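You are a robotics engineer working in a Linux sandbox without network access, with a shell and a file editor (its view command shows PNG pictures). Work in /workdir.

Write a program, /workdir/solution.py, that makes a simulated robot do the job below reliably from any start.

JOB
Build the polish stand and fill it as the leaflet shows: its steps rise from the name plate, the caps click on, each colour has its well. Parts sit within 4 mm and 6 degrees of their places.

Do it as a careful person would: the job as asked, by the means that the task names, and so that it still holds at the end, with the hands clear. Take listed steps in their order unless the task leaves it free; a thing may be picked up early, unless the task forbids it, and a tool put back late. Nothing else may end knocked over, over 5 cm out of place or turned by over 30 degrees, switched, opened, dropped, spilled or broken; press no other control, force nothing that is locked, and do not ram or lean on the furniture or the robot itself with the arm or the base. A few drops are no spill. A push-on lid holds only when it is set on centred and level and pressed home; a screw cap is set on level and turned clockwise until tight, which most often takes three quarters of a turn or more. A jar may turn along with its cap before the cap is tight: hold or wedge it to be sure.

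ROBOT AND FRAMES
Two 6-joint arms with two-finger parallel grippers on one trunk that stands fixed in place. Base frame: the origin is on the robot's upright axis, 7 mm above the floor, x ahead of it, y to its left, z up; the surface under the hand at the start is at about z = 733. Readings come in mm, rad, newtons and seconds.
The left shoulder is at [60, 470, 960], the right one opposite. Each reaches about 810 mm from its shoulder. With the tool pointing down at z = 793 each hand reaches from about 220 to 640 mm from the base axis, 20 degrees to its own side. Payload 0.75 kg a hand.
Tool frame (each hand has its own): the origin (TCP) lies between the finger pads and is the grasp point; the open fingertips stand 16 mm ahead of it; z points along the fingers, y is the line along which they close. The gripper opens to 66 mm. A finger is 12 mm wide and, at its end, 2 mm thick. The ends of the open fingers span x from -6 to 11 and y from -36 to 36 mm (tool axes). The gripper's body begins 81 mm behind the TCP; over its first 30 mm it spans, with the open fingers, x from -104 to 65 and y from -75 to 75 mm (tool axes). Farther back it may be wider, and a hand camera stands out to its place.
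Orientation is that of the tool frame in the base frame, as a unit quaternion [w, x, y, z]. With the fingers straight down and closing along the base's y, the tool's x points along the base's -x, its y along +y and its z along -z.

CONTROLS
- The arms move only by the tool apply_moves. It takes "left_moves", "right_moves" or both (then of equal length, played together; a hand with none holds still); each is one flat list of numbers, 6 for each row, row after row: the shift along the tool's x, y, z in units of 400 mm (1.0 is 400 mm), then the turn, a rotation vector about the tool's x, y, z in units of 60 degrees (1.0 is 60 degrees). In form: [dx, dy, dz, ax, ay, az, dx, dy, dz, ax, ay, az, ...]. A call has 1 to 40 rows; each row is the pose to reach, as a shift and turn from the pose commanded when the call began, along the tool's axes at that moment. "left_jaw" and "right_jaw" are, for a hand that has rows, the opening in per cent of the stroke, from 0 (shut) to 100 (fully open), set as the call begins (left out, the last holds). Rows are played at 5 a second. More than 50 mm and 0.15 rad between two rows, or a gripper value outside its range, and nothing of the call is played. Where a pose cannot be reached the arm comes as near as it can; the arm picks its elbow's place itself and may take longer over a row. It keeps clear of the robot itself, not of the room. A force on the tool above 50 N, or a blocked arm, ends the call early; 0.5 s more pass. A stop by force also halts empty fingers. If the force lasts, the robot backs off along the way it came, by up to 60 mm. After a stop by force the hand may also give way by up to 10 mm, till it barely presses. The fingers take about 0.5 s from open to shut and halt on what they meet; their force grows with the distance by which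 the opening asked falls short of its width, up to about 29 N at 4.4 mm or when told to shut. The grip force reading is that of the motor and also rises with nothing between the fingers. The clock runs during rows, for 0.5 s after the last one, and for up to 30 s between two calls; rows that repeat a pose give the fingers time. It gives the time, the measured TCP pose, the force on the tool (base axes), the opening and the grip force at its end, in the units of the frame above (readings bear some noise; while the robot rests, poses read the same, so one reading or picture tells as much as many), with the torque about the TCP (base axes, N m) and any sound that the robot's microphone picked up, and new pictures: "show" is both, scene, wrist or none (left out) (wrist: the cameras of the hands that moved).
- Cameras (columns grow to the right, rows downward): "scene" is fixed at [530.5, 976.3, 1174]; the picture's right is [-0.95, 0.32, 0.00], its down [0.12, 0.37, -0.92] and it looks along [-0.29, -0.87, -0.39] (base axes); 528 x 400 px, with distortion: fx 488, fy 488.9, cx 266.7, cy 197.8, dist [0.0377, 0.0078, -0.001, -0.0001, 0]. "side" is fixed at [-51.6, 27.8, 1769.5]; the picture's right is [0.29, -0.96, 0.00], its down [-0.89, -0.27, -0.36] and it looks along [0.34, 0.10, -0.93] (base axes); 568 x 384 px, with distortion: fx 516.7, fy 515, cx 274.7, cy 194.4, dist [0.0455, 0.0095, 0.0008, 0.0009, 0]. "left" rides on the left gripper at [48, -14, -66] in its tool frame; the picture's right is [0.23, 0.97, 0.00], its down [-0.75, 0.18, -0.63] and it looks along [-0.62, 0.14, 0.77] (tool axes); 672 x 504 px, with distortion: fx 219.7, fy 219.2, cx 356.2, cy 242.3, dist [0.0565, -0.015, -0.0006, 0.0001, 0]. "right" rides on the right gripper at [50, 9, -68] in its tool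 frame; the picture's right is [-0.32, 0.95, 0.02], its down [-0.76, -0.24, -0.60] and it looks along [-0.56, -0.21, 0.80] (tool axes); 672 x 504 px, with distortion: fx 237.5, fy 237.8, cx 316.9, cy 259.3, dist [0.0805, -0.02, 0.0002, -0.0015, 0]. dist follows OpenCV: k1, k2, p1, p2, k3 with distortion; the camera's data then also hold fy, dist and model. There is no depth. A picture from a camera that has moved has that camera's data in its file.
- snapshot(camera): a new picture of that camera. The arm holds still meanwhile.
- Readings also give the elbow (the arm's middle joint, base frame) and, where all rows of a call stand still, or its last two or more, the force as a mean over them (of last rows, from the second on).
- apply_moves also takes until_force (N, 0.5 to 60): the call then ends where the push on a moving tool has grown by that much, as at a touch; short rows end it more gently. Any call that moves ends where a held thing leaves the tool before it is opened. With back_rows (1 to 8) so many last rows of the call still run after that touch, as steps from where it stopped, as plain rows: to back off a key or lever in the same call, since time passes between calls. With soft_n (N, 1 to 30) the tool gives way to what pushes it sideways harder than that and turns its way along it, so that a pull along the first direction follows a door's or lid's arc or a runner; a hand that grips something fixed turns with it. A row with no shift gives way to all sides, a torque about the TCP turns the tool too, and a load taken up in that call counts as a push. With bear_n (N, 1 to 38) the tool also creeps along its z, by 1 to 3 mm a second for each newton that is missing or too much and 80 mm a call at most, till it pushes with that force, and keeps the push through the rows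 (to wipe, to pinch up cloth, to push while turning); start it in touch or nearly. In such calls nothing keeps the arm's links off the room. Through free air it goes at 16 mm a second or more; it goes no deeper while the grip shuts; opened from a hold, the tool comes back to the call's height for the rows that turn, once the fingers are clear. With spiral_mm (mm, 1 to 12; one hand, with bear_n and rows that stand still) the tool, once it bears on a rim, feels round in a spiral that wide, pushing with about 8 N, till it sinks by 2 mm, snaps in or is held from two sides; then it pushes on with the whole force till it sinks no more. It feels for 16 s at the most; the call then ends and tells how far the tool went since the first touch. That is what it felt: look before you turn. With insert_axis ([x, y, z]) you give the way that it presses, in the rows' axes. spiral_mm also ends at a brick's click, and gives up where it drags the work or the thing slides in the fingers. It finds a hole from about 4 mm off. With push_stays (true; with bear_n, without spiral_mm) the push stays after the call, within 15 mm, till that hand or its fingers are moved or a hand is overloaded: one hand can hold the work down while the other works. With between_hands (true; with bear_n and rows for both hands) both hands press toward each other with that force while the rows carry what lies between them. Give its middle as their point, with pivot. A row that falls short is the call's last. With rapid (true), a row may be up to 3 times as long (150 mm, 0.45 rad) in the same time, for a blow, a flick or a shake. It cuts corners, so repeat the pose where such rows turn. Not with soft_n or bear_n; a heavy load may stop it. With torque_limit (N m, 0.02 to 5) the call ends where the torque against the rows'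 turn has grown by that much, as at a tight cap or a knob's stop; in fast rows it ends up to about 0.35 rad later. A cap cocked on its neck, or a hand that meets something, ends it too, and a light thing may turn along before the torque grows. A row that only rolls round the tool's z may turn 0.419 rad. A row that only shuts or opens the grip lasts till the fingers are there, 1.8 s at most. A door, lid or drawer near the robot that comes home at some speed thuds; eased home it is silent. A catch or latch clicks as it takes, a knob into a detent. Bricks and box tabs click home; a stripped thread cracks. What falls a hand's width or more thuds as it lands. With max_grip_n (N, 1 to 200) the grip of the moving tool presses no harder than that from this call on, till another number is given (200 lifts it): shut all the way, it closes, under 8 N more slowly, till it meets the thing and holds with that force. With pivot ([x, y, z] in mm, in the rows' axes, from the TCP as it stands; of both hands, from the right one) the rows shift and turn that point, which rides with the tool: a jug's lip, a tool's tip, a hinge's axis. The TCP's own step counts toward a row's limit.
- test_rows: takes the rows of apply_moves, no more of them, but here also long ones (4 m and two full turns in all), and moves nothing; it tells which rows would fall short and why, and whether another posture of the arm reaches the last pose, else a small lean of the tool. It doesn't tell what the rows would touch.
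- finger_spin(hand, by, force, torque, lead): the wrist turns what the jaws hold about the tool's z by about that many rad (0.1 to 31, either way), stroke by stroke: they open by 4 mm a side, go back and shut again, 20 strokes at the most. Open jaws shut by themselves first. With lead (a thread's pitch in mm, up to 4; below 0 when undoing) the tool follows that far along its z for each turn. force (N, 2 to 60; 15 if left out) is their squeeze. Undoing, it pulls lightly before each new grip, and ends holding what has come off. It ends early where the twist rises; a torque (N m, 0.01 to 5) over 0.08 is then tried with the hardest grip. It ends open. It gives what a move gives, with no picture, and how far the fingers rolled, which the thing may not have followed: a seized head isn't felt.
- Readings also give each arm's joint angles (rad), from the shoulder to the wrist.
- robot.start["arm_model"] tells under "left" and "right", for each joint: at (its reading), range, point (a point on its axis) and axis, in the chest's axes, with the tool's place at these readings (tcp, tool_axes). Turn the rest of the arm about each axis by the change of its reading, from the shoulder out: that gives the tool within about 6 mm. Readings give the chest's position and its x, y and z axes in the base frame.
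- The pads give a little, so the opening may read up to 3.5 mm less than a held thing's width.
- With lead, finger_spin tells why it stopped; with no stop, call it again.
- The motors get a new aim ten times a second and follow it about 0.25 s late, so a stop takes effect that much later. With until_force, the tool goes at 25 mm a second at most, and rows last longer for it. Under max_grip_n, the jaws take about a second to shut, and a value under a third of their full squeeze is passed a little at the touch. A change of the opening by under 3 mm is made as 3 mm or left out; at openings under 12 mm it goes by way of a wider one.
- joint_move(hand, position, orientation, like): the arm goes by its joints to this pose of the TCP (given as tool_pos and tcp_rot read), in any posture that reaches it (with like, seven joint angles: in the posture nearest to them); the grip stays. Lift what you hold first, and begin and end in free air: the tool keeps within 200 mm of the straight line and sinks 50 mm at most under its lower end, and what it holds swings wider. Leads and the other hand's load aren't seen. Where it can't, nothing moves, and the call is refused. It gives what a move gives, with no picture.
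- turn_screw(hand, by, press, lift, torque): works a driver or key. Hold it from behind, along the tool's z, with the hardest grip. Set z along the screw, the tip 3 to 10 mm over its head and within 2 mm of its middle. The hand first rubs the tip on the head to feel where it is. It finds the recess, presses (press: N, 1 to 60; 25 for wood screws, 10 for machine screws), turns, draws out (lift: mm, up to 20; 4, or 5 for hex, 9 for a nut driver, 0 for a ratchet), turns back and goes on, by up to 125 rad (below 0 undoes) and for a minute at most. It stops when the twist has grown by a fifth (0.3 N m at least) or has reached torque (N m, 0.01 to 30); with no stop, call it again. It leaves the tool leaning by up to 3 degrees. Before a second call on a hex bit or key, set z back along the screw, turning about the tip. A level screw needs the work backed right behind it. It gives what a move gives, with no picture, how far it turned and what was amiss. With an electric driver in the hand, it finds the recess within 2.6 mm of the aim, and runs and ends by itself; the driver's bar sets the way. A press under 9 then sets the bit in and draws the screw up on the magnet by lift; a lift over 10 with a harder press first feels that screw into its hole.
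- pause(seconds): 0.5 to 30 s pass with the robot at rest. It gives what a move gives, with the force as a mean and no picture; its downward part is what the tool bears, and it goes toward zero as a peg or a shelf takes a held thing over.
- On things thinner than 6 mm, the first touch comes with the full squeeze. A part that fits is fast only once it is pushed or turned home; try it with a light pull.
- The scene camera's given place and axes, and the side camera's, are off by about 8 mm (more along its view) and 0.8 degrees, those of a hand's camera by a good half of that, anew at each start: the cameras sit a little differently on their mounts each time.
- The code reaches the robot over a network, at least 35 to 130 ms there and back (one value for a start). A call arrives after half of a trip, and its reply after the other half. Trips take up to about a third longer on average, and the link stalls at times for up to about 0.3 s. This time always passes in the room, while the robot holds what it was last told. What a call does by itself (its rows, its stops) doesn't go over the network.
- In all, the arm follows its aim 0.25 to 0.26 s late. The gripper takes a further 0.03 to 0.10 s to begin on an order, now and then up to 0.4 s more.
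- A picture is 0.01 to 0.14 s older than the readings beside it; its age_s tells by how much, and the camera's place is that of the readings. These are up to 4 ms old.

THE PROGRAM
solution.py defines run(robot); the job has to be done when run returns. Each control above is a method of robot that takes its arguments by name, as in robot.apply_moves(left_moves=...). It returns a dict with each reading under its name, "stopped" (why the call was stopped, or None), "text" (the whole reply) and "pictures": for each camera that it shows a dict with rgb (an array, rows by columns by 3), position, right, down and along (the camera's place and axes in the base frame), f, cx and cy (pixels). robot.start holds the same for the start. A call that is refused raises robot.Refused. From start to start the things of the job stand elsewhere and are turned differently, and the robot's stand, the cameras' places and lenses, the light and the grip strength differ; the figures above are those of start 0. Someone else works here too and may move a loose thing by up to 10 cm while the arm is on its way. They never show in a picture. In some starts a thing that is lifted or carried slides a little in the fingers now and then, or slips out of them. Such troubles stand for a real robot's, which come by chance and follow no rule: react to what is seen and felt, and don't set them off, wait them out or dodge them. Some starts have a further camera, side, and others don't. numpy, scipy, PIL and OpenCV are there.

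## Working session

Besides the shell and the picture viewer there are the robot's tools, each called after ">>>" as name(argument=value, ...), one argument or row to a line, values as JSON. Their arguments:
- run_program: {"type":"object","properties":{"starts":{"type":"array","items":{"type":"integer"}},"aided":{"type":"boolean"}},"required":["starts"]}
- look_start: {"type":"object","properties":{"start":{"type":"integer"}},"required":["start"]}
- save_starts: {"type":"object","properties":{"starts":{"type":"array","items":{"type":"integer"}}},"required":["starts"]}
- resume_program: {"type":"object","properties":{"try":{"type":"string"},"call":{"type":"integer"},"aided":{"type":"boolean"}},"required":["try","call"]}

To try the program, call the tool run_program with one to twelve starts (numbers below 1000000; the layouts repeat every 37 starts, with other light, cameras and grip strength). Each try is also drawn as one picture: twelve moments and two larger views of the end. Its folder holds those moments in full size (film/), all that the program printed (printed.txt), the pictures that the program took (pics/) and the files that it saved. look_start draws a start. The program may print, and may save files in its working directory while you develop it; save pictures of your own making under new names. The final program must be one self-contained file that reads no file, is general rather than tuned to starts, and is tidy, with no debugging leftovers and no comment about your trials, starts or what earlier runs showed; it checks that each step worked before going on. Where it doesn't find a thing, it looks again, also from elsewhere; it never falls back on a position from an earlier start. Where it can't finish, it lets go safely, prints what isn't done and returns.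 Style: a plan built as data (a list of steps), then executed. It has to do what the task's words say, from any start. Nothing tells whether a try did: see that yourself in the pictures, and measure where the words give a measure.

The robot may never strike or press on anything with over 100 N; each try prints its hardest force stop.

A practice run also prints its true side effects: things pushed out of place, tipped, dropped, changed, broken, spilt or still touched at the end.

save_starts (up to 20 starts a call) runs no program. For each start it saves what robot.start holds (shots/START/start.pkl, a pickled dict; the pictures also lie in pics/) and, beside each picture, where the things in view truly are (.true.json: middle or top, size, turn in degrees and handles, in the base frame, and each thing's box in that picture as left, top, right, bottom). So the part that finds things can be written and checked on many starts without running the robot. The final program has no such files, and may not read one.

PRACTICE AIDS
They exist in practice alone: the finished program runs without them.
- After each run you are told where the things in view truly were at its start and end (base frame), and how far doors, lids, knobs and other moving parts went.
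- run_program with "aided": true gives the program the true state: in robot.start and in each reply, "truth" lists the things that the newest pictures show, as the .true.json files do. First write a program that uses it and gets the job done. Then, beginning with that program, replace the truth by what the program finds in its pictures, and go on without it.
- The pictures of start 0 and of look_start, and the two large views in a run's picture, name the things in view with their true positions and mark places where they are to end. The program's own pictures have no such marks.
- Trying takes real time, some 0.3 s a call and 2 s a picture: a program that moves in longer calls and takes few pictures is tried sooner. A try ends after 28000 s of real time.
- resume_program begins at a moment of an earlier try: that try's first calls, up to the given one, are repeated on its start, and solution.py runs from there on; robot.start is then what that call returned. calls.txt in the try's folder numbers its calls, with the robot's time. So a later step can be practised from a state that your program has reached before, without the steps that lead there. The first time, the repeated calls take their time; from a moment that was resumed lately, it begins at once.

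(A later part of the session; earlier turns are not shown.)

```bash
cd /workdir && sed -n 900,1420p solution.py
```

```text
    layers = (MAP[::2, ::2] + Z * (mat.lowest + height) for height in range(6, 190, 8))
    points = np.concatenate([layer[vote(views, "bamboo", layer) > 0.6] for layer in layers])
    points = points[clearance(points, known) > 4]
    tree = cKDTree(points)
    labels = connected_components(tree.sparse_distance_matrix(tree, 12))[1]
    for label, size in Counter(labels).most_common(5):
        if size > 30:
            heap = points[labels == label]
            axis = frame(heap.mean(0), upright_axes(np.linalg.eigh(np.cov(heap.T))[1][:, -1])) @ turn("z", np.pi / 2)
            along, half = carry(inverse(axis), heap)[:, 1], SHELF.pieces[0].half
            shifts = frame(np.outer(np.linspace(along.min() + half[1], along.max() - half[1], 3), Y))
            yield np.concatenate(axis @ shifts[:, None] @ turn("y", np.arange(12) * np.pi / 6) @ frame(-Z * half[2]))


def find_shelves(views, mat, known):
    """Each shelf is taken with that face up which the wells in sight bear out best."""
    stand = [part for part in known if part.kind in (BASE, SIDE)]
    for poses in chain(level_shelf_places(views, mat), leaning_shelf_places(views, mat, known)):
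        guesses = [Part(SHELF, pose, mat.scale) for pose in poses]
        guesses = [guess for guess in guesses if apart(guess.middle, known)]
        if guesses:
            shelf = best_fit(guesses, views, known, reach=12)
            shelf = max((best_fit([guess], views, known) for guess in (shelf, shelf.overturned())),
                        key=lambda guess: (guess.support - 0.25) * guess.seen)
            if shelf.support > 0.5 and clearance(shelf.point(SHELF.box), stand).min() > -3.5:
                yield shelf


def find_sides(views, mat, known):
    floor = mat.lowest
    pegs = [peg for peg in spots(views, "copper", floor, floor + 145) if apart(peg, known)][:40]
    low_peg, high_peg = (SIDE.pieces[k].middle * mat.scale for k in (-3, -1))
    own = frame((low_peg + high_peg) / 2, upright_axes(high_peg - low_peg))
    for high in sorted(pegs, key=lambda peg: -peg[2]):
        for low in pegs:
            middle = (low + high) / 2
            if (abs(norm(high - low) - norm(high_peg - low_peg)) > 7 or vote(views, "copper", middle) < -0.5
                    or not (apart(high, known) and apart(low, known))):
                continue
            poses = frame(middle, upright_axes(high - low)) @ turn("x", np.arange(12) * np.pi / 6) @ inverse(own)
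            guesses = [Part(SIDE, pose, mat.scale) for pose in poses]
            guesses = [guess for guess in guesses if -8 < guess.lowest - floor < 32 and guess.up[2] > -0.3]
            if guesses:
                side = best_fit(guesses, views, known)
                if side.support > 0.45 and side.backing[-3:].min() > 0.3:
                    yield side


def hollowness(cap, views, others):
    """Above zero if the end that should be open shows a dark hole, below if it is plain, zero if unseen."""
    total, weight = 0, 0.02
    hole, rim = np.r_[[0 * Z], circle(1.6, 5)], circle(4.7, 12)
    points = cap.point(0.75 * hole[:, None] + np.r_[hole, rim])
    for view in nearest_views(views, cap.middle, 12):
        level = np.log(view.colours(points).sum(2) + 20)
        facing = (unit(cap.middle - view.eye) @ cap.up - 0.5) * (200 / norm(view.eye - cap.middle)) ** 2
        if facing > 0 and np.isfinite(level).all() and not hidden(points[0], view.eye, others).any():
            depth = np.quantile(level[:, len(hole):], 0.1, axis=1) - level[:, :len(hole)].min(1)
            total, weight = total + facing * (np.clip(depth.max(), 0, 0.5) - 0.2), weight + facing
    return total / weight


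def stance_of(cap, views, others):
    """The cap standing, upside down or lying, whichever its outline and its hole bear out best."""
    def merit(guess):
        return guess.support + 0.5 * hollowness(guess, near, others) + 0.1 * abs(guess.up[2])

    near = nearest_views(views, cap.middle, 8)
    standing = turn("x", np.array([0, np.pi]))
    lying = turn("z", np.arange(12) * np.pi / 6) @ turn("y", np.pi / 2)
    for turns in (np.r_[standing, lying[::2]], np.r_[standing, lying]):
        if cap.support < 0.65 or abs(cap.up[2]) < 0.9:
            cap = max([cap] + [fit(cap.at(pose), near, TUMBLED, (4, 2.5, 2), others=others)
                               for pose in frame(cap.middle) @ turns @ frame(-Z * CAP.height / 2)], key=merit)
    return max(cap, cap.overturned(), key=lambda guess: hollowness(guess, views, others))


def find_caps(views, mat, known):
    def standing_out(point):
        return (vote(views, "copper", point + circle(4, 8)).mean()
                - np.quantile(vote(views, "copper", point + circle(15)), 0.85))

    points = [point for point in spots(views, "copper", mat.lowest, mat.lowest + 135) if apart(point, known, 4)]
    guesses = [Part(CAP, frame(point - Z * CAP.height / 2), mat.scale)
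               for point in sorted(points, key=standing_out, reverse=True)]
    guesses = [guess for guess in guesses if borne(guess, mat, known, 32)]
    for cap in best_first(best_fit([guess], views, known, TUMBLED, 5) for guess in guesses[:12]):
        if cap.support > 0.2 and standing_out(cap.middle) > 0.1 and apart(cap.middle, known, 4.5):
            cap = stance_of(cap, views, known)
            if (cap.support + min(standing_out(cap.middle), 0.6) / 2 > 0.68
                    and apart(cap.middle, [part for part in known if part.kind is CAP], 6)):
                yield cap


def find_bottles(views, mat, known):
    floor = mat.lowest
    leans = np.radians(np.r_[[(0, 0)], combinations(np.arange(0, 360, 20), [55, 72, 90])])
    turns = turn("z", leans[:, 0]) @ turn("y", leans[:, 1]) @ frame(-BOTTLE.pieces[1].middle * mat.scale)
    axis = np.outer([15, 25, 41, 47, 56, 62], Z)
    for point in spots(views, "dark", floor + 5, floor + 185):
        guesses = [Part(BOTTLE, pose, mat.scale) for pose in frame(point) @ turns] if apart(point, known) else []
        guesses = [guess for guess in guesses if borne(guess, mat, known, 32 if guess.up[2] > 0.9 else 22)]
        if not guesses:
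            continue
        dark = vote(views, "dark", np.array([guess.point(axis) for guess in guesses])) @ [-1, -1, 1, 1, 1, 1] / 6
        dark += [0.3 * (guess.up[2] > 0.9) for guess in guesses]
        guesses = [guesses[k] for k in np.argsort(-dark)[:8] if dark[k] > max(dark.max() - 0.3, 0.1)]
        if guesses:
            bottle = best_fit(guesses, views, known)
            if bottle.support > 0.5 and bottle.backing[1] > 0.5:
                yield bottle


FINDERS = {BASIN: find_basins, SHELF: find_shelves, BOTTLE: find_bottles, SIDE: find_sides, CAP: find_caps}


def find_parts(kind, count, views, mat, known):
    """Up to so many parts of a kind that are not known yet."""
    known, found = list(known), []
    for part in FINDERS[kind](views, mat, known) if count > 0 else ():
        if well_seen(part) and apart(part.middle, known):
            known.append(part)
            found.append(part)
            if len(found) == count:
                break
    return found


# ---------------------------------------------------------------- which colour goes where

def tint(views, points, others):
    """Redness, yellowness and lightness at those of some points that are in sight; else NaN."""
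    samples = [np.zeros((0, 3))]
    for view in nearest_views(views, points.mean(0), 16):
        if sum(map(len, samples)) < 3 * len(points):
            colours = view.colours(points[None])[0]
            samples.append(colours[np.isfinite(colours[:, 0]) & ~hidden(points, view.eye, others, 1)])
    if sum(map(len, samples)) < 5:
        return np.full(3, np.nan)
    red, green, blue = np.log(np.concatenate(samples) + 8).T
    return np.median([red - green, green - blue, (red + green + blue) / 9], 1)


def bottle_tint(views, bottle, others):
    """The colour of the shoulder and of the flank that faces each camera."""
    tints = []
    for view in nearest_views(views, bottle.middle):
        facing = turn("z", heading(bottle.local(view.eye)) + np.linspace(-1, 1, 7))
        points = carry(facing, [(13.8, 0, 26.5), (13.4, 0, 29), (12.5, 0, 31.5)]).reshape(-1, 3)
        tints.append(tint([view], bottle.point(points), others))
    tints = [found for found in tints if np.isfinite(found[0])]
    return np.median(tints, 0) if tints else np.full(3, np.nan)


def chart_tints(views, leaflet, others):
    """The chart's nine colours, row by row from the top and from the left."""
    return np.array([tint(views, leaflet.point(np.r_[ring, 0] + circle(5.5)), others) for ring in RINGS])


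def match_tints(wells, bottles):
    """For each well the number of the bottle with its colour. Print is paler than polish."""
    wells, bottles = (tints - np.nanmean(tints, 0) for tints in (wells, bottles))
    gaps = norm(wells[:, None] / np.nanstd(wells) - bottles / np.nanstd(bottles), axis=2)
    return dict(zip(*linear_sum_assignment(np.nan_to_num(gaps) ** 2)))


def with_plate_found(base, views):
    """The base, turned round if the face at its -x is plainly without the coloured name plate."""
    def face(ys):
        points = combinations([-BASE.pieces[0].half[0]], ys, (4, 7, 10))
        return tint([view for view in views if unit(base.local(view.eye) - points[0])[0] < -0.15],
                    base.point(points), [])

    contrast = face(np.linspace(-35, 35, 15)) - face((-70, -60, -50, 50, 60, 70))
    return base.at(base.pose @ turn("z", np.pi * (norm(contrast[:2]) < 0.05)))


# ---------------------------------------------------------------- moving an arm

STROKE = 66.0
ROW_SHIFT, ROW_TURN, MOST_ROWS, MOST_LAG = 45.0, 0.135, 40, 110.0
SAG = np.radians([0, 1.25, 0.45, 0, -0.05, 0])
FRICTION = np.radians([0.12, 0.9, 0.45, 0.15, 0.35, 0.2])
STIFFNESS = np.array([200, 250, 400, 40, 130, 20])
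TURNING_ROUND = 0.001
STIR_SIZE, STIR_RATE = np.array([1 / 500, 0, 0, 0, 1 / 240, 0]), np.array([1.05, 0, 0, 0, 0.74, 0])


class Arm:
    """One arm. Poses given to it are true ones; `aim` holds the joint angles last commanded."""

    def __init__(self, robot, name):
        self.robot, self.name = robot, name
        self.linkage = Linkage(robot.start["arm_model"][name], np.array(robot.start["chest position"]))
        self.outward = np.sign(self.linkage.shoulder[1])
        self.errors = np.zeros(len(ERROR_SIZE))
        self.aim, self.astray, self.sounds = None, True, []
        self.white = np.ones(3, np.float32)
        self.load = self.grip = self.bite = self.held = self.refuge = None
        self.park = pointing((330, 470 * self.outward, 1060))
        self.note(robot.start)
        self.bracket = inverse(self.read) @ self.view.read

    def note(self, reply):
        quaternion = np.roll(reply[self.name + "_tcp_rot"], -1)
        self.read = frame(reply[self.name + "_tool_pos"], Rotation.from_quat(quaternion).as_matrix())
        self.angles = np.array(reply[self.name + "_joint angles"])[MOVING] * self.linkage.signs
        self.opening = reply[self.name + "_opening"]
        self.sounds += [(sound, origin(self.tool)) for sound in str(reply.get("heard", "")).split(",") if sound]
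        if self.name in reply.get("pictures", {}):
            self.view = View(self, reply["pictures"][self.name])

    def true_angles(self, angles):
        return angles + self.errors[:6] + self.errors[6:12] * (angles - MID_POSTURE)

    def motor_angles(self, angles):
        return MID_POSTURE + (angles - self.errors[:6] - MID_POSTURE) / (1 + self.errors[6:12])

    def correction(self, angles):
        return self.linkage.tool(self.true_angles(angles)) @ inverse(self.linkage.tool(angles))

    @property
    def tool(self):
        return self.correction(self.angles) @ self.read

    @property
    def mount(self):
        """The camera's pose in the tool's axes."""
        return self.bracket @ nudge(np.eye(4), self.errors[12:])

    @property
    def parked(self):
        return norm(origin(self.tool) - origin(self.park)) < 60

    def lead(self, angles, way):
        """How far the aim has to be ahead of joints that move this way (-1 to 1 for each)."""
        reach = norm((origin(self.linkage.links(angles)[3]) - self.linkage.shoulder)[..., :2], axis=-1)
        load = np.ones(np.shape(angles))
        load[..., 1] = reach / 520
        return FRICTION * (0.4 + 0.6 * load) * way - SAG * load

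    def resting_aim(self):
        return np.clip(self.linkage.angles(self.read) + self.lead(self.angles, 0), self.linkage.low, self.linkage.high)

    def hold(self):
        """Command the arm to where it is; after a stop that is the only way to know its aim."""
        aim = self.resting_aim()
        pose = self.linkage.tool(aim)
        like = np.zeros(7)
        like[MOVING] = self.angles * self.linkage.signs
        self.note(self.robot.joint_move(
            hand=self.name, position=origin(pose).tolist(), like=like.tolist(),
            orientation=np.roll(Rotation.from_matrix(pose[:3, :3]).as_quat(), 1).tolist()))
        self.aim, self.astray = aim, False

    def regain(self):
        """Hold the arm; where that is refused, get a little clear first."""
        try:
            self.hold()
        except self.robot.Refused:
            self.aim = self.linkage.angles(self.read)
            self.line(frame(30 * (Z + unit(origin(self.park) - origin(self.tool)))) @ self.tool, pace=8)
            self.hold()

    def send(self, aims, opening=None, look=False):
        """Play joint aims, one row each unless they lie too far apart for that."""
        aims = [self.aim] + list(np.clip(aims, self.linkage.low, self.linkage.high))
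        k = 1
        while k < len(aims):
            step = between(*self.linkage.tool(np.array(aims[k - 1:k + 1])))
            if norm(step[:3]) > 49 or norm(step[3:]) > 0.147:
                aims.insert(k, (aims[k - 1] + aims[k]) / 2)
            else:
                k += 1
        options = {} if opening is None else {self.name + "_jaw": float(np.clip(100 * opening / STROKE, 0, 100))}
        for k in range(1, len(aims), MOST_ROWS):
            part = np.array(aims[k:k + MOST_ROWS])
            steps = between(np.eye(4), inverse(self.linkage.tool(self.aim)) @ self.linkage.tool(part))
            options[self.name + "_moves"] = (steps / np.repeat([400, np.pi / 3], 3)).ravel().tolist()
            if look and k + MOST_ROWS >= len(aims):
                options["show"] = "wrist"
            reply = self.robot.apply_moves(**options)
            self.aim = part[-1]
            self.note(reply)
            lag = norm(origin(self.read) - origin(self.linkage.tool(self.aim)))
            if reply["stopped"] or "out of reach" in reply["text"] or lag > MOST_LAG:
                self.aim, self.astray = self.linkage.angles(self.read), True
                raise Trouble(f"the {self.name} arm {reply['stopped'] or 'fell short'}")

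    def follow(self, path, pace=ROW_SHIFT, stir=0, **options):
        """Move along closely spaced true joint angles, at most `pace` mm in a row, easing out at the end.

        On the way the fingertips sway to all sides by `stir` mm.
        """
        poses = self.linkage.tool(path)
        steps = between(poses[:-1], poses[1:])
        cost = np.r_[0, np.cumsum(np.maximum(norm(steps[:, :3], axis=1) / pace,
                                             norm(steps[:, 3:], axis=1) / ROW_TURN) + 1e-9)]
        ease = min(0.3, cost[-1] / 3)
        marks = np.r_[np.linspace(0, cost[-1] - ease, int(cost[-1] - ease) + 2), cost[-1]]
        path = np.array([np.interp(marks, cost, joint) for joint in self.motor_angles(path).T]).T
        path[:-2] += stir * STIR_SIZE * np.sin(np.outer(np.arange(len(path) - 2), STIR_RATE))
        trail, aims = path[0], []
        for angles in path[1:]:
            trail = np.clip(trail, angles - TURNING_ROUND, angles + TURNING_ROUND)
            aims.append(angles + self.lead(angles, (angles - trail) / TURNING_ROUND))
        self.send(aims + aims[-1:], **options)

    def path(self, first, second, least_bend=LEAST_BEND + 0.02):
        """Joint angles along a straight line; where that is out of reach, as near to it as can be."""
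        angles = np.unwrap(self.linkage.angles(straight(first, second), least_bend), axis=0)
        return np.clip(angles, self.linkage.low, self.linkage.high)

    def climb(self, pose, height):
        """The path up from a pose; rather than stretch, the arm draws in."""
        return self.path(pose, raised(pose, height), min(self.linkage.angles(pose)[2] - self.linkage.crook, 0.55))

    def line(self, pose, **options):
        self.follow(self.path(self.tool, pose), **options)

    def sweep(self, pose, **options):
        """Move along a straight line, turning the hand as the joints would turn it."""
        start = self.tool
        turned = self.linkage.tool(np.linspace(*self.linkage.angles(np.array([start, pose])), 25))
        self.follow(self.linkage.angles(frame(np.linspace(origin(start), origin(pose), 25), turned[:, :3, :3])),
                    **options)

    def ease(self):
        """Take the strain off the joints, so that the hand stays put when it lets go."""
        self.send([self.resting_aim()])

    def push(self, pose, force):
        """Aim beyond a pose by as much as presses the fingertips straight down with a force."""
        angles = self.linkage.angles(pose)
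        torque = -force * self.linkage.rates(angles, carry(pose, FINGERTIPS))[2] / 1000
        aim = self.motor_angles(angles) + self.lead(angles, np.tanh(torque)) + torque / STIFFNESS
        self.send(np.linspace(self.aim, aim, 4)[[1, 2, 3, 3]])

    def stay(self, rows=1, **options):
        self.send([self.aim] * rows, **options)


# ---------------------------------------------------------------- planning grips and ways

ROOMY = 30.0


class Grip:
    """A way to hold a part: by what point, how deep behind the fingertips, and how the hand is turned.

    With a skew the open fingers come down askew, and turn the part into line as they close.
    """

    def __init__(self, point, width, depth, yaw, lean, spin, cost, play=12, skew=0):
        self.point, self.width, self.cost = np.array(point, float), width, cost + abs(skew) / 20
        self.play, self.skew = play, np.radians(skew)
        self.pad = FINGERTIPS - depth * Z
        self.turned = pointing((0, 0, 0), yaw, lean, spin)

    def pose(self, scale, askew=False):
        """The tool's pose in the part's axes."""
        return frame(self.point * scale) @ turn("x", self.skew * askew) @ self.turned @ frame(-self.pad)

    def opening(self, scale):
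        return self.width * scale + self.play


def depth_for(drop, lean):
    """The depth at which a leaning fingertip's corner reaches so far below the gripped point."""
    lean = np.radians(abs((lean + 45) % 90 - 45))
    return (drop - 6 * np.sin(lean)) / np.cos(lean)


def awkward(lean):
    return 0.3 * (lean / 45) ** 2


def cap_grips(leans, ways):
    """Grips with each lean and each (offset from the axis, skew, play). Slanting fingers reach past the axis."""
    return [Grip((offset + 2 * np.sin(np.radians(2 * lean)) ** 2, 0, 6.2), 15.2, depth_for(4.7, lean), 0, lean, spin,
                 awkward((lean + 45) % 90 - 45) + abs(offset) / 6, play, skew)
            for spin, lean in combinations((0, 180), leans) for offset, skew, play in ways
            if not offset or abs(lean - 90) > (30 if offset > 0 else 55)]


def bottle_grips(leans, skews):
    grips = []
    for spin, lean, skew in combinations((0, 180), leans, skews):
        rest = {"yaw": 0, "lean": lean, "spin": spin, "play": 12 + abs(skew) / 3, "skew": skew}
        if lean <= 120:
            grips.append(Grip((0, 0, 55 - lean / 12), 15.5, 9, cost=awkward(min(lean, 45)), **rest))
        if 35 <= lean <= 150:
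            grips += [Grip((0, 0, 17), 27.5, depth_for(drop, lean), cost=cost, **rest)
                      for drop, cost in ((9, 0.3), (5, 0.5)) if not (skew and drop > 5)]
    return grips


def usual_grips():
    leans = range(0, 181, 15)
    grips = {SIDE: [], SHELF: [], CAP: cap_grips(leans, [(0, 0, 12)]), BOTTLE: bottle_grips(leans, [0])}
    for spin in (0, 180):
        for lean in range(-45, 46, 15):
            grips[SIDE] += [Grip(point, 8, 10, 0, lean, spin, awkward(lean) + spin / 400 + cost)
                            for point, cost in (((8, 0, 48), 0), ((28 if spin else 36, 0, 72), 0.15))]
            grips[SHELF] += [Grip((0, y, z), 42, depth_for(4.5, lean), 90, lean, spin,
                                  awkward(lean) + awkward(y) + z / 10 - 0.65) for y in (0, 25, 50) for z in (6.5, 9)]
            grips[SHELF].append(Grip((0, WELL_PITCH / 2, 10), 13, depth_for(4.5, lean), 0, lean, spin,
                                     awkward(lean) + 0.6, play=24))
        for lean in (-45, -30, 30, 45):
            grips[SIDE].append(Grip((STEP, 0, 76), STEP, 7, 90, lean, spin, awkward(lean) + 0.3))
        for lean in (30, 45, 60):
            grips[SHELF] += [Grip((0, y, 5), 42, depth_for(5, lean), 90, 180 - lean, spin, awkward(y - 15))
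                             for y in (0, 15, 40)]
            grips[SHELF].append(Grip((-10, WELL_PITCH / 2, 6.5), 13, 8, lean, 90, spin + 90, 0.3))
    return grips


GRIPS = usual_grips()
FINE_LEANS = np.arange(0, 181, 7.5)
SPARE_GRIPS = {CAP: cap_grips(FINE_LEANS, [(0, 0, 8), (-3, 0, 9), (3, 0, 9), (0, -15, 10), (0, 15, 10)]),
               BOTTLE: bottle_grips(FINE_LEANS, (0, -15, 15, -30, 30))}


def clearance(points, obstacles, enough=ROOMY):
    """How far each point is from the nearest obstacle, up to what is enough."""
    flat = points.reshape(-1, 3)
    x, y, z = flat.T.copy()
    gaps = np.full(len(flat), float(enough))
    for obstacle in obstacles:
        corners = obstacle.point(obstacle.kind.corners)
        low, high = corners.min(0) - enough, corners.max(0) + enough
        near = np.flatnonzero((z < high[2]) & (y > low[1]) & (y < high[1]) & (x > low[0]) & (x < high[0]))
        if len(near):
            gaps[near] = np.minimum(gaps[near], obstacle.distance(flat[near]))
    return gaps.reshape(points.shape[:-1])


def strain(arm, tools):
    """The cost of tool poses for the joints; infinite where they, or a short lift, are out of reach."""
    slack = np.min([arm.linkage.slack(arm.motor_angles(arm.linkage.angles(raised(tools, lift))))
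                    for lift in (0, 30)], 0)
    return np.where(slack > 0, 4 * np.maximum(0.42 - slack, 0) ** 2, np.inf)


def tightness(arm, tools, opening, obstacles):
    """The cost of coming down to tool poses among obstacles; infinite where the arm would touch."""
    hand = hand_points(opening, arm.mount)
    wanted = np.interp(hand[:, 2], (-72, -10), (14, 5))
    points = carry(backed(tools, [0, 18, 40]), hand) + np.outer(hand[:, 2] > 0, 4 * Z)
    forearm = carry(arm.linkage.links(arm.linkage.angles(tools))[2], FOREARM)
    gaps = clearance(points, obstacles, 14).min(0)
    room = np.minimum((gaps / wanted).min(1), clearance(forearm, obstacles, 20).min(1) / 10 - 1)
    fits = (gaps > np.interp(hand[:, 2], (-60, -15), (3.5, -1))).all(1) & (room > -0.4)
    return np.where(fits, 3 * np.maximum(1 - room, 0) ** 2 + 8 * np.maximum(0.25 - room, 0), np.inf)


def easiest(arms, tools, opening, obstacles, costs=0):
    """The arm and the one of some tool poses that suit best; None if none will do."""
    totals = np.array([strain(arm, tools) + costs + 0.3 * arm.parked for arm in arms])
    for arm, row in zip(arms, totals):
        if np.isfinite(row).any():
            row[np.isfinite(row)] += tightness(arm, tools[np.isfinite(row)], opening, obstacles)
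    arm, tool = np.unravel_index(totals.argmin(), totals.shape)
    return (arms[arm], tools[tool]) if np.isfinite(totals.min()) else None


# One carry: the part is gripped in the pose `start` and let go in the pose `end`.
Hop = namedtuple("Hop", "arm grip start end")
Route = namedtuple("Route", "part cost hops handover", defaults=[False])


def cheapest_route(costs, tolls, goals):
    """The cost, and pose and grip numbers by turns, of the way from pose 0 to one of the goals."""
    totals = np.r_[0, np.full(len(costs) - 1, np.inf)]
    routes = [[0]] * len(costs)
    for _ in range(4):
        holding = totals[:, None] + costs
        sources = holding.argmin(0)
        arriving = holding.min(0) + costs + tolls[:, None]
        routes = [routes[sources[grip]] + [grip, pose] if arriving[pose, grip] < totals[pose] else routes[pose]
                  for pose, grip in enumerate(arriving.argmin(1))]
        totals = np.minimum(totals, arriving.min(1))
    goal = min(goals, key=lambda pose: totals[pose], default=None)
    return (np.inf, []) if goal is None or np.isinf(totals[goal]) else (totals[goal], routes[goal])


def doubt(tools, misses):
    """The cost of tool poses for being like those that have failed before."""
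    return sum(np.exp(-norm((tools - miss) * [2, 2, 2, 0.05], axis=(1, 2)) ** 2) for miss in misses)


def grip_costs(part, arm, grip, tools, misses):
    """The cost of some tool poses of a grip, room aside."""
    costs = np.full(tools.shape[:-2], np.inf)
    sound = (tools[..., 2, 2] < -0.2) & (abs(tools[..., 2, 1]) < 0.52)
    hand = hand_points(grip.opening(part.scale), arm.mount)
    hand = carry(part.pose @ grip.pose(part.scale, True), hand[hand[:, 2] < 5])
    if sound.any() and part.distance(hand, part.kind.hollows).min() > 3.4:
        tools = tools[sound]
        costs[sound] = (grip.cost + strain(arm, tools) + doubt(tools, misses)
                        + 2 * tools[:, 2, 1] ** 2 + 0.3 * (1 + tools[:, 2, 2]))
    return costs


def spare_holds(part, arms, obstacles, misses):
    """The arms and spare grips that can take a part from where it is, the better ones first."""
    offers = []
    for arm in arms:
        for grip in SPARE_GRIPS.get(part.kind, ()):
            if not (grip.skew and part.kind is BOTTLE and part.up[2] > 0.9):
                tools = part.levelled() @ part.kind.spins @ grip.pose(part.scale, True)
                offers.append((grip_costs(part, arm, grip, tools, misses), tools, arm, grip))
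    for costs, tools, arm, grip in sorted(offers, key=lambda offer: offer[0].min()):
        if np.isfinite(costs.min()) and easiest([arm], tools, grip.opening(part.scale), obstacles, costs):
            yield arm, grip


def plan_route(part, goals, rests, arms, obstacles, misses=(), coming=(), spares=0, giver=None):
    """The best carries that bring a part into one of the goal poses, by way of resting poses if need be.

    Goals and rests are (pose, cost); at these the coming obstacles count too. Room for the hand
```

```bash
cd /workdir && sed -n 1420,1860p solution.py
```

```text
    Goals and rests are (pose, cost); at these the coming obstacles count too. Room for the hand
    is checked only for grips that a best route uses.
    """
    stations = [(part.levelled(), 0)] + goals + rests
    poses = np.array([pose for pose, _ in stations])[:, None] @ part.kind.spins
    tolls = 1.0 + np.array([cost for _, cost in stations])
    holds = [(arm, grip) for arm in arms for grip in GRIPS[part.kind]]
    holds += islice(spare_holds(part, arms, obstacles, misses), spares)
    first = np.arange(len(poses))[:, None] == 0
    costs = np.stack([grip_costs(part, arm, grip, poses @ grip.pose(part.scale, first), misses)
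                      for arm, grip in holds], 1)
    costs[0, [arm is giver for arm, _ in holds]] = np.inf
    checked = set()
    while True:
        total, route = cheapest_route(costs.min(2), tolls, range(1, 1 + len(goals)))
        hops = list(zip(route[::2], route[1::2], route[2::2]))
        uses = {(pose, hold) for start, hold, end in hops for pose in (start, end)}
        if uses <= checked:
            return Route(part, total, [Hop(*holds[hold], *(poses[k, costs[k, hold].argmin()] for k in (start, end)))
                                       for start, hold, end in hops])
        for pose, hold in uses - checked:
            (arm, grip), spins = holds[hold], np.isfinite(costs[pose, hold])
            costs[pose, hold, spins] += tightness(arm, poses[pose, spins] @ grip.pose(part.scale, pose == 0),
                                                  grip.opening(part.scale), obstacles + list(coming) * bool(pose))
        checked |= uses


def plan_handover(part, goals, rests, arms, obstacles, misses, coming, place):
    """The best route on which one hand holds a shelf out on end at a place, and the other takes it by its top."""
    best = Route(part, np.inf, [])
    for pose in frame(place) @ turn("z", np.arange(12) * np.pi / 6) @ turn("x", np.pi / 2):
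        first = plan_route(part, [(pose, 0)], [], arms, obstacles, misses)
        if first.cost + 1 < best.cost:
            hop = first.hops[0]
            hand = Part(HAND, hop.end @ hop.grip.pose(part.scale))
            second = plan_route(part.at(hop.end), goals, rests, arms, obstacles + [hand], misses, coming, giver=hop.arm)
            if first.cost + second.cost < best.cost:
                best = Route(part, first.cost + second.cost, first.hops + second.hops, True)
    return best


# ---------------------------------------------------------------- what is known of the table

class Seat:
    """Where a part belongs on the base, how deep it sinks once it meets its bearer, and its well on the chart."""

    def __init__(self, name, kind, point, entry, bearer=None, well=None):
        self.name, self.kind, self.point = name, kind, np.array(point, float)
        self.entry, self.bearer, self.well = entry, bearer, well


ROWS = ("bottom", "middle", "top")
FLANKS = (("right", -SPAN), ("left", SPAN))
COLUMNS = (("left", WELL_PITCH), ("middle", 0), ("right", -WELL_PITCH))
SIDE_SEATS = [Seat(f"{flank} side", SIDE, (0, y, BASE.height - TAB), TAB) for flank, y in FLANKS]
SHELF_SEATS = [Seat(f"{ROWS[k]} shelf", SHELF, ((k - 1) * STEP, 0, BASE.height - TAB + TREADS[k]), PEG)
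               for k in range(3)]
CAP_SEATS = [Seat(f"{flank} cap of the {shelf.name}", CAP, shelf.point + (0, y, SHELF.height),
                  PEG - SHELF.height, shelf) for shelf in SHELF_SEATS for flank, y in FLANKS]
BOTTLE_SEATS = [Seat(f"{column} bottle of the {shelf.name}", BOTTLE, shelf.point + (0, y, WELL_FLOOR),
                     SHELF.height - WELL_FLOOR, shelf, 3 * row + k)
                for row, shelf in enumerate(SHELF_SEATS[::-1]) for k, (column, y) in enumerate(COLUMNS)]
SEATS = SIDE_SEATS + SHELF_SEATS + CAP_SEATS + BOTTLE_SEATS

# How far a part is likely to be off: mm along x, y and z, then rad about them.
RESTING = (4, 4, 0.8, 0.01, 0.01, 0.08)
SETTLING = (3, 3, 1.2, 0.05, 0.05, 0.05)
SLIDING = (3, 3, 0.7, 0.002, 0.002, 0.02)
STEADY = (0.8, 0.8, 0.4, 0.002, 0.002, 0.006)
FAR_STEPS = combinations(range(-60, 61, 20), range(-60, 61, 20), [0], [0], [0], (-0.15, 0, 0.15))
CLOSE = 330


class Scene:
    """The base with its surroundings, the parts, and which of them are in their seats."""

    def __init__(self, base, mat, leaflet):
        self.base, self.mat, self.leaflet, self.level = base, mat, leaflet, base.pose
        self.surroundings = [mat, Part(TABLE, mat.pose, mat.scale), Part(OFF_TABLE, mat.pose)]
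        self.fixtures = [base, leaflet, Part(RACK, mat.pose, mat.scale), Part(TRUNK, np.eye(4))]
        self.parts, self.seated = [], {}

    def others(self, *parts):
        """All that stands on the table and the mat, but for these parts."""
        return [other for other in self.fixtures + self.parts if other not in parts]

    def obstacles(self, *parts):
        return self.others(*parts) + self.surroundings

    def all(self, kind):
        return [part for part in self.parts if part.kind is kind]

    def loose(self, *kinds):
        return [part for kind in kinds for part in self.all(kind) if part not in self.seated.values()]

    def missing(self, kind):
        return sum(seat.kind is kind for seat in SEATS) - len(self.all(kind))

    def pose_of(self, seat):
        if seat.bearer in self.seated:
            return self.seated[seat.bearer].pose @ frame((seat.point - seat.bearer.point) * self.base.scale)
        return self.base.pose @ frame(seat.point * self.base.scale)

    def stand(self, seats):
        """The base and the parts of some seats as one thing. Filled holes and marble on marble do not show."""
        pieces = [piece.shifted(0) for piece in BASE.pieces]
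        pieces += [piece.shifted(seat.point) for seat in seats for piece in seat.kind.pieces]
        for piece in pieces:
            filled = piece.look == "dark" and not apart(self.base.point(piece.middle + 4 * Z), self.parts, 1)
            piece.look = None if filled else {"plain": None, "bamboo": "plain"}.get(piece.look, piece.look)
        return Part(Kind("stand", pieces), self.base.pose, self.base.scale)

    def still_to_come(self):
        return [Part(seat.kind, self.pose_of(seat), self.base.scale) for seat in SEATS if seat not in self.seated]

    def move_stand(self, pose):
        self.base.pose = pose
        for seat, part in self.seated.items():
            part.pose = pose @ frame(seat.point * self.base.scale)

    def track_stand(self, views, steps=np.zeros((1, 6))):
        """The stand slides easily: see where it is now, if need be some steps away. Tells whether it was found."""
        slid = inverse(self.level) @ self.base.pose
        seats = [seat for seat in self.seated if not seat.kind.round]
        stand = self.stand(seats).at(self.level @ frame(origin(slid) * [1, 1, 0]) @ turn("z", heading(slid[:3, 0])))
        others = self.others(self.base, *(self.seated[seat] for seat in seats))
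        found = fit(stand, views, SLIDING, (4, 2), others=others)
        if found.support < 0.5 and found.seen >= 50:
            farther = best_first(fit(stand.at(pose), views, np.multiply(SLIDING, 3), (12, 6, 3, 2), others=others)
                                 for pose in nudge(stand.pose, steps))[0]
            found = farther if farther.support > max(found.support + 0.1, 0.45) else found
        if found.support > 0.33 and found.seen > 20:
            self.move_stand(found.pose)
        return found.support > 0.33 or found.seen < 50

    def refit(self, part, views, play, reaches=(4, 2), enough=0.3):
        """Bring a part's pose up to date; tells whether the part is there."""
        found = fit(part, views, play, reaches, others=self.others(part))
        if found.support > 0.3:
            part.pose = found.pose
        return found.support > enough or found.seen < 12

    def forget_moved(self, views):
        """Forget the parts that are not where they were. Those that others pin down are taken on trust."""
        def pinned(seat):
            return (any(other.kind is SHELF for other in self.seated) if seat.kind is SIDE
                    else sum(other.bearer is seat for other in self.seated) > 1)

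        def still_there(part):
            enough = 0.2 if part in self.seated.values() else 0.3
            return self.refit(part, nearest_views(views, part.middle, 5, CLOSE), RESTING, enough=enough)

        trusted = [part for seat, part in self.seated.items() if pinned(seat)]
        self.parts = [part for part in self.parts if part in trusted or still_there(part)]
        self.seated = {seat: part for seat, part in self.seated.items()
                       if part in self.parts and part.sits_at(self.pose_of(seat), 6, 0.15)}

    def look_in_seat(self, seat, views):
        """A missing part may be sitting in a seat; a shelf may have either end beside or on top of its peg."""
        poses, terms = self.pose_of(seat)[None], (SETTLING, 4)
        if seat.kind is SHELF:
            ends = combinations((0, -12, 12, 28), [0], (0, PEG))
            poses, terms = poses @ [swing(frame((left + right) / 2), Y, 2 * SPAN * Y + left - right)
                                    for left in ends for right in ends], (FREE, 10)
        found = best_fit([Part(seat.kind, pose, self.base.scale) for pose in poses], views, self.others(), *terms)
        bare = seat.kind is CAP and vote(views, "copper", found.middle + circle(5.5)).mean() < -0.1
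        if (min(found.support, found.backing[-1]) > 0.42 and well_seen(found) and not bare
                and apart(found.middle, self.all(seat.kind))):
            self.parts.append(found)

    def check_stance(self, cap, views):
        near, others = nearest_views(views, cap.middle, 8, CLOSE), self.others(cap)
        found = fit(cap, near, RESTING, (4, 2), others=others)
        if len(near) > 2 and found.seen > 40:
            cap.pose = stance_of(found, near, others).pose

    def update(self, views):
        """Bring all that some pictures show up to date, and look for the parts that are missing."""
        if not self.track_stand(nearest_views(views, self.base.middle, 5)):
            base = find_base(views)
            if base:
                self.move_stand(base.pose @ turn("z", np.pi * (base.pose[:3, 0] @ self.base.pose[:3, 0] < 0)))
            elif not self.track_stand(nearest_views(views, self.base.middle, 3), FAR_STEPS):
                raise Trouble("the stand is not to be found")
        self.forget_moved(views)
        for seat in SEATS[len(SIDE_SEATS):] if self.seated else ():
            if self.missing(seat.kind) and seat not in self.seated and seat.bearer in (None, *self.seated):
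                self.look_in_seat(seat, views)
        for cap in self.loose(CAP):
            self.check_stance(cap, views)
        for kind in (SHELF, BOTTLE, SIDE, CAP):
            self.parts += find_parts(kind, self.missing(kind), views, self.mat, self.others())
        for bottle in self.all(BOTTLE):
            if np.isnan(bottle.tint[0]):
                bottle.tint = bottle_tint(views, bottle, self.others(bottle))

    def rests(self, part, coming=()):
        """Free poses on the mat or the bare base where a part can be put down, with their costs."""
        kind, scale = part.kind, part.scale
        if kind.round:
            lying = frame((-kind.height / 2 * scale, 0, kind.pieces[0].radius * scale)) @ turn("y", np.pi / 2)
            stances = np.r_[[np.eye(4)], turn("z", np.arange(8) * np.pi / 4) @ lying]
        else:
            stances = turn("z", np.arange(12 // len(kind.spins)) * np.pi / 6)
        grounds = [(self.mat, combinations(np.arange(-140, 90, 20), np.arange(-300, 301, 20), [0]))]
        if kind is SIDE:
            grounds.append((self.base, combinations([0], [-40, -20, 0, 20, 40], [BASE.height])))
        body, found = kind.box * scale, []
        for ground, places in grounds:
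            poses = (ground.pose @ frame(places * scale))[:, None] @ stances
            points = carry(poses, body if kind.round else body[body[:, 2] < 30])
            top = ground.kind.pieces[0]
            rim = (top.half - abs(ground.local(points) - top.middle))[..., :2].min((2, 3)) + 8 * (kind is SHELF)
            room = np.minimum(clearance(points, self.others(part, ground) + list(coming), 40).min(2), 2 * rim + 8)
            for stance in range(len(stances)):
                taken = []
                for k in np.argsort(-room[:, stance], kind="stable"):
                    if room[k, stance] > 10 and all(norm(places[k] - other) > top.half[1] / 5 for other in taken):
                        taken.append(places[k])
                        found.append((poses[k, stance], 4 / room[k, stance] + norm(places[k]) / 2000))
        return found


# ---------------------------------------------------------------- handling parts

IN_JAWS = (2, 0.4, 2, 0.005, 0.05, 0.01)
SLIPS = [(0, 0), (8, 0), (16, 0), (25, 0), (2, 0.16), (2, -0.16), (4, 0.3), (4, -0.3)]
ENTRIES = [(1, -1), (1.5, -2), (2, 0), (2.5, -3.5), (3, 1.5)]
RISER_ROOM = 4
DEAR = 5
MEETING = np.array([380, 0, 245])
LIFTS = (0, 45, 100, 170)
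PRESSES = (8, 13, 18, 23, 27, 30, 33, 36, 40)


class Hands:
    """Both arms, one at work at a time, and the scene that they work in."""

    def __init__(self, robot):
        self.arms = [Arm(robot, name) for name in ("left", "right")]
        self.scene, self.spot, self.misses, self.clicked = None, None, [], set()

    def partner(self, arm):
        return self.arms[arm is self.arms[0]]

    def route(self, part, goals, rests, coming=(), ignoring=()):
        """The best route for a part; spare grips are tried where the usual ones serve badly."""
        terms = part, goals, rests, self.arms, self.scene.obstacles(part, *ignoring), self.misses, coming
        route = plan_route(*terms)
        if part.kind is SHELF and not route.hops:
            return plan_handover(*terms, MEETING + Z * self.scene.mat.lowest)
        return route if route.cost < DEAR or part.kind not in SPARE_GRIPS else plan_route(*terms, spares=10)

    def way(self, arm, goal, opening):
        """Joint angles that lead up, across and down to a pose: a short way that keeps well clear of things."""
        body = hand_points(opening, arm.mount)[::2]
        if arm.load:
            body = np.r_[body, arm.load.at(arm.held).point(arm.load.kind.box)]
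        start, best, least = arm.tool, None, np.inf
        obstacles = self.scene.obstacles(arm.load) + [Part(HAND, self.partner(arm).tool)]
        for rise, fall in sorted(combinations(LIFTS, LIFTS), key=sum):
            up, down = arm.climb(start, rise), arm.climb(goal, fall)[::-1]
            path = np.r_[up, np.linspace(up[-1], down[0], 40), down]
            links = arm.linkage.links(path)
            points = np.concatenate([carry(links[-1], body), carry(links[2], FOREARM)], 1)
            strides = norm(np.diff(points[:, ::9], axis=0), axis=2).max(1)
            if strides.sum() < least:
                room = clearance(points[1:], obstacles).min(1)
                cost = strides @ np.exp((ROOMY - room) / 5)
                if cost < least:
                    best, least = path, cost
        return best

    def regain(self):
        """A stop of one arm resets the aims of both."""
        for arm in sorted(self.arms, key=lambda arm: arm.astray):
            arm.regain()

    def travel(self, arm, goal, **options):
        """Bring a hand to a pose through free air, with the other one parked unless it holds something out."""
        other = self.partner(arm)
        if arm.astray or other.astray:
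            self.regain()
        if not (goal is arm.park or other.parked or other.load):
            self.travel(other, other.park)
        opening = max(arm.opening, options.get("opening", 0))
        if clearance(carry(arm.tool, hand_points(opening, arm.mount)), self.scene.obstacles(arm.load)).min() < 8:
            arm.line(backed(arm.tool, 40), pace=8)
        arm.follow(self.way(arm, goal, opening), **options)
        if norm(origin(arm.tool) - origin(goal)) > 20:
            arm.astray = True
            raise Trouble(f"the {arm.name} arm was held up")

    def look_from(self, tools, arms=None):
        """Take a picture from the easiest of some tool poses, or from above them; gives none or one view."""
        lifts = np.repeat([0, 30, 60], len(tools))
        choice = easiest(arms or self.arms, raised(np.concatenate([tools] * 3), lifts - ROOMY), STROKE,
                         self.scene.obstacles(), lifts / 60)
        with suppress(Trouble):
            if choice:
                self.travel(choice[0], raised(choice[1], ROOMY), opening=STROKE, look=True)
                return [choice[0].view]
        return []

    def look_about(self, point, distance=150):
        """Pictures of a point from all the sides that can be reached."""
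        return [view for yaw in range(-150, 180, 60) for view in self.look_from(np.concatenate(
            [pointing(point, yaw, tilt, np.arange(0, 360, 45)) @ frame(-distance * Z) for tilt in (30, 45)]))]

    def seen_load(self, arm, others=()):
        """The held part as the newest picture shows it; it may have slid down or swung."""
        def refitted(guess):
            return fit(guess, [arm.view], IN_JAWS, (6, 3, 1.5), pads, others=others)

        part, tool = arm.load, arm.view.tool
        pads = tool @ frame(FINGERTIPS - 8 * Z)
        if part.kind is CAP:
            fits = [fit(part.at(tool @ arm.held), [arm.view], np.multiply(IN_JAWS, 0.4), (2.5, 1.5), pads)]
        else:
            slips = [backed(pads, -slide) @ turn("y", angle) @ inverse(pads) for slide, angle in SLIPS]
            fits = [refitted(part.at(slip @ tool @ arm.held)) for slip in slips]
            fits[1:] = [guess for guess in fits[1:] if guess.seen > 11 and guess.support > 0.55]
        found = max(fits, key=lambda guess: (guess.support + 0.08 * (guess is fits[0])) * guess.seen / (guess.seen + 8))
        return found if found.sits_at(tool @ arm.held, 2.5, 0.03) else refitted(found)

    def refit_load(self, arm):
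        found, tool = self.seen_load(arm), arm.view.tool
        arm.load.pose, arm.held = found.pose, inverse(tool) @ found.pose

    def take(self, part, hop):
        """Come down on a part, aiming anew from each picture; grip it and lift it."""
        arm, grip, part.pose, self.spot = hop.arm, hop.grip, hop.start, part.middle
        hold = grip.pose(part.scale, askew=True)
        rise = part.point(part.kind.corners)[:, 2].max() - part.point(grip.point)[2]
        self.misses.append(part.pose @ hold)
        self.travel(arm, backed(part.pose @ hold, rise + 32), opening=grip.opening(part.scale), look=True)
        for height in (rise + 12, 7):
            if not self.scene.refit(part, [arm.view], RESTING, (6, 2)):
                raise Trouble(f"the {part.kind.name} is not where it was")
            arm.line(backed(part.pose @ hold, height), pace=8, look=height > rise + 10)
        arm.line(part.pose @ hold, pace=3)
        if norm(between(arm.tool, part.pose @ hold)[:3]) > 5.5:
            raise Trouble(f"the fingers did not get round the {part.kind.name}")
        arm.stay(3, opening=0)
        if not -5.5 < arm.opening - grip.width * part.scale < 2.5 + 20 * abs(grip.skew):
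            if arm.opening < 2:
                self.scene.parts.remove(part)
            arm.stay(2, opening=grip.opening(part.scale))
            raise Trouble(f"the fingers missed the {part.kind.name}")
        held = inverse(arm.tool) @ part.pose @ frame(grip.point * part.scale)
        held = swing(held, held[:3, :3] @ grip.turned[:3, 1], Y)
        held[1, 3] = 0
        arm.load, arm.grip, arm.bite, arm.refuge = part, grip, arm.opening, part.pose
        arm.held = held @ frame(-grip.point * part.scale)
        giver = self.partner(arm)
        if giver.load is part:
            giver.load, arm.refuge = None, hop.end
            giver.stay(3, opening=giver.grip.opening(part.scale))
            giver.line(giver.tool @ frame(-60 * Z), pace=10)
        self.lift(arm)
        self.misses.pop()

    def lift(self, arm):
        """Lift the held part, or let go if it does not come. A side is eased out of its slot, where it could wedge."""
        part, start = arm.load, arm.tool
        for stir in (0.5, 1, 2, 3) if part.kind is SIDE else ():
            arm.ease()
            arm.line(raised(frame(origin(arm.tool), start[:3, :3]), 14), pace=1, stir=stir)
            if arm.tool[2, 3] > start[2, 3] + 10:
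                break
        arm.line(raised(start, 30), pace=8)
        if arm.tool[2, 3] < start[2, 3] + 10:
            self.release(arm, part.pose)
            raise Trouble(f"the {part.kind.name} is stuck")

    def release(self, arm, expected):
        """Let go and draw back. Tells whether the part is seen near where it is expected or was let go."""
        part, self.spot = arm.load, origin(arm.tool)
        part.pose = arm.tool @ arm.held
        arm.ease()
        arm.load = None
        arm.stay(2, opening=arm.grip.opening(part.scale), look=True)
        views = [arm.view]
        rise = part.point(part.kind.corners)[:, 2].max() - carry(arm.tool, FINGERTIPS)[2]
        arm.line(backed(arm.tool, rise + 22), pace=10, look=True)
        found = max((fit(guess, views + [arm.view], SETTLING, (4, 2), others=self.scene.others(part))
                     for guess in (part.at(expected), part)), key=lambda guess: guess.support)
        part.pose = found.pose
        return found.support > 0.3

    def set_down(self, arm, pose):
        """Put the held part down in a resting pose."""
        part = arm.load
        self.travel(arm, raised(pose, 25) @ inverse(arm.held), look=True)
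        self.refit_load(arm)
        for height, pace in ((6, 6), (-1.5, 2)):
            arm.line(raised(pose, height) @ inverse(arm.held), pace=pace)
        if not self.release(arm, pose):
            raise Trouble(f"the {part.kind.name} did not stay where it was put")

    def sight(self, arm, seat):
        """The seat's pose as the newest picture shows it."""
        if arm.load:
            self.refit_load(arm)
        if not self.scene.track_stand([arm.view]):
            raise Trouble("the stand is not where it was")
        if seat.bearer:
            self.scene.refit(self.scene.seated[seat.bearer], [arm.view], STEADY, (2,))
        return self.scene.pose_of(seat)

    def insert(self, arm, seat, pose):
        """Lower the held part into its seat, stirring more each time that it is held up at the entry."""
        def over(height):
            shy = scene.base.pose[:3, 0] * RISER_ROOM * (part.kind is SHELF and height > entry + 2)
            return frame(height * Z - shy) @ pose @ inverse(arm.held)

        def way_left():
            return arm.tool[2, 3] - over(0)[2, 3]

        def centred():
            return norm(between(over(0), arm.tool)[:2]) < (4 if part.kind is CAP else 7)

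        def sunk():
            """Go down the rest of the way; tells whether the part did so too, rather than swing in the fingers."""
            for pace, sway in ((1.5, 0.5), (0.3, 2.5), (0.3, 4)):
                arm.line(raised(arm.tool, -way_left() - 2) if sway < 1 else over(-1), pace=pace, stir=sway, look=True)
                tilt = angle_between(self.seen_load(arm, scene.others(part)).up, Z)
                if tilt > (0.07 if part.kind is SIDE else 0.14):
                    return False
                if way_left() < 2.5:
                    break
            return True

        part, scene = arm.load, self.scene
        spin, entry = inverse(scene.pose_of(seat)) @ pose, seat.entry * part.scale
        inside = 0.55 * entry - 2.3
        self.clicked.discard(seat)
        self.travel(arm, over(entry + 25), look=True)
        pose, self.spot = self.sight(arm, seat) @ spin, origin(pose)
        for stir, along_slot in ENTRIES:
            if arm.opening < arm.bite - 1.5:
```

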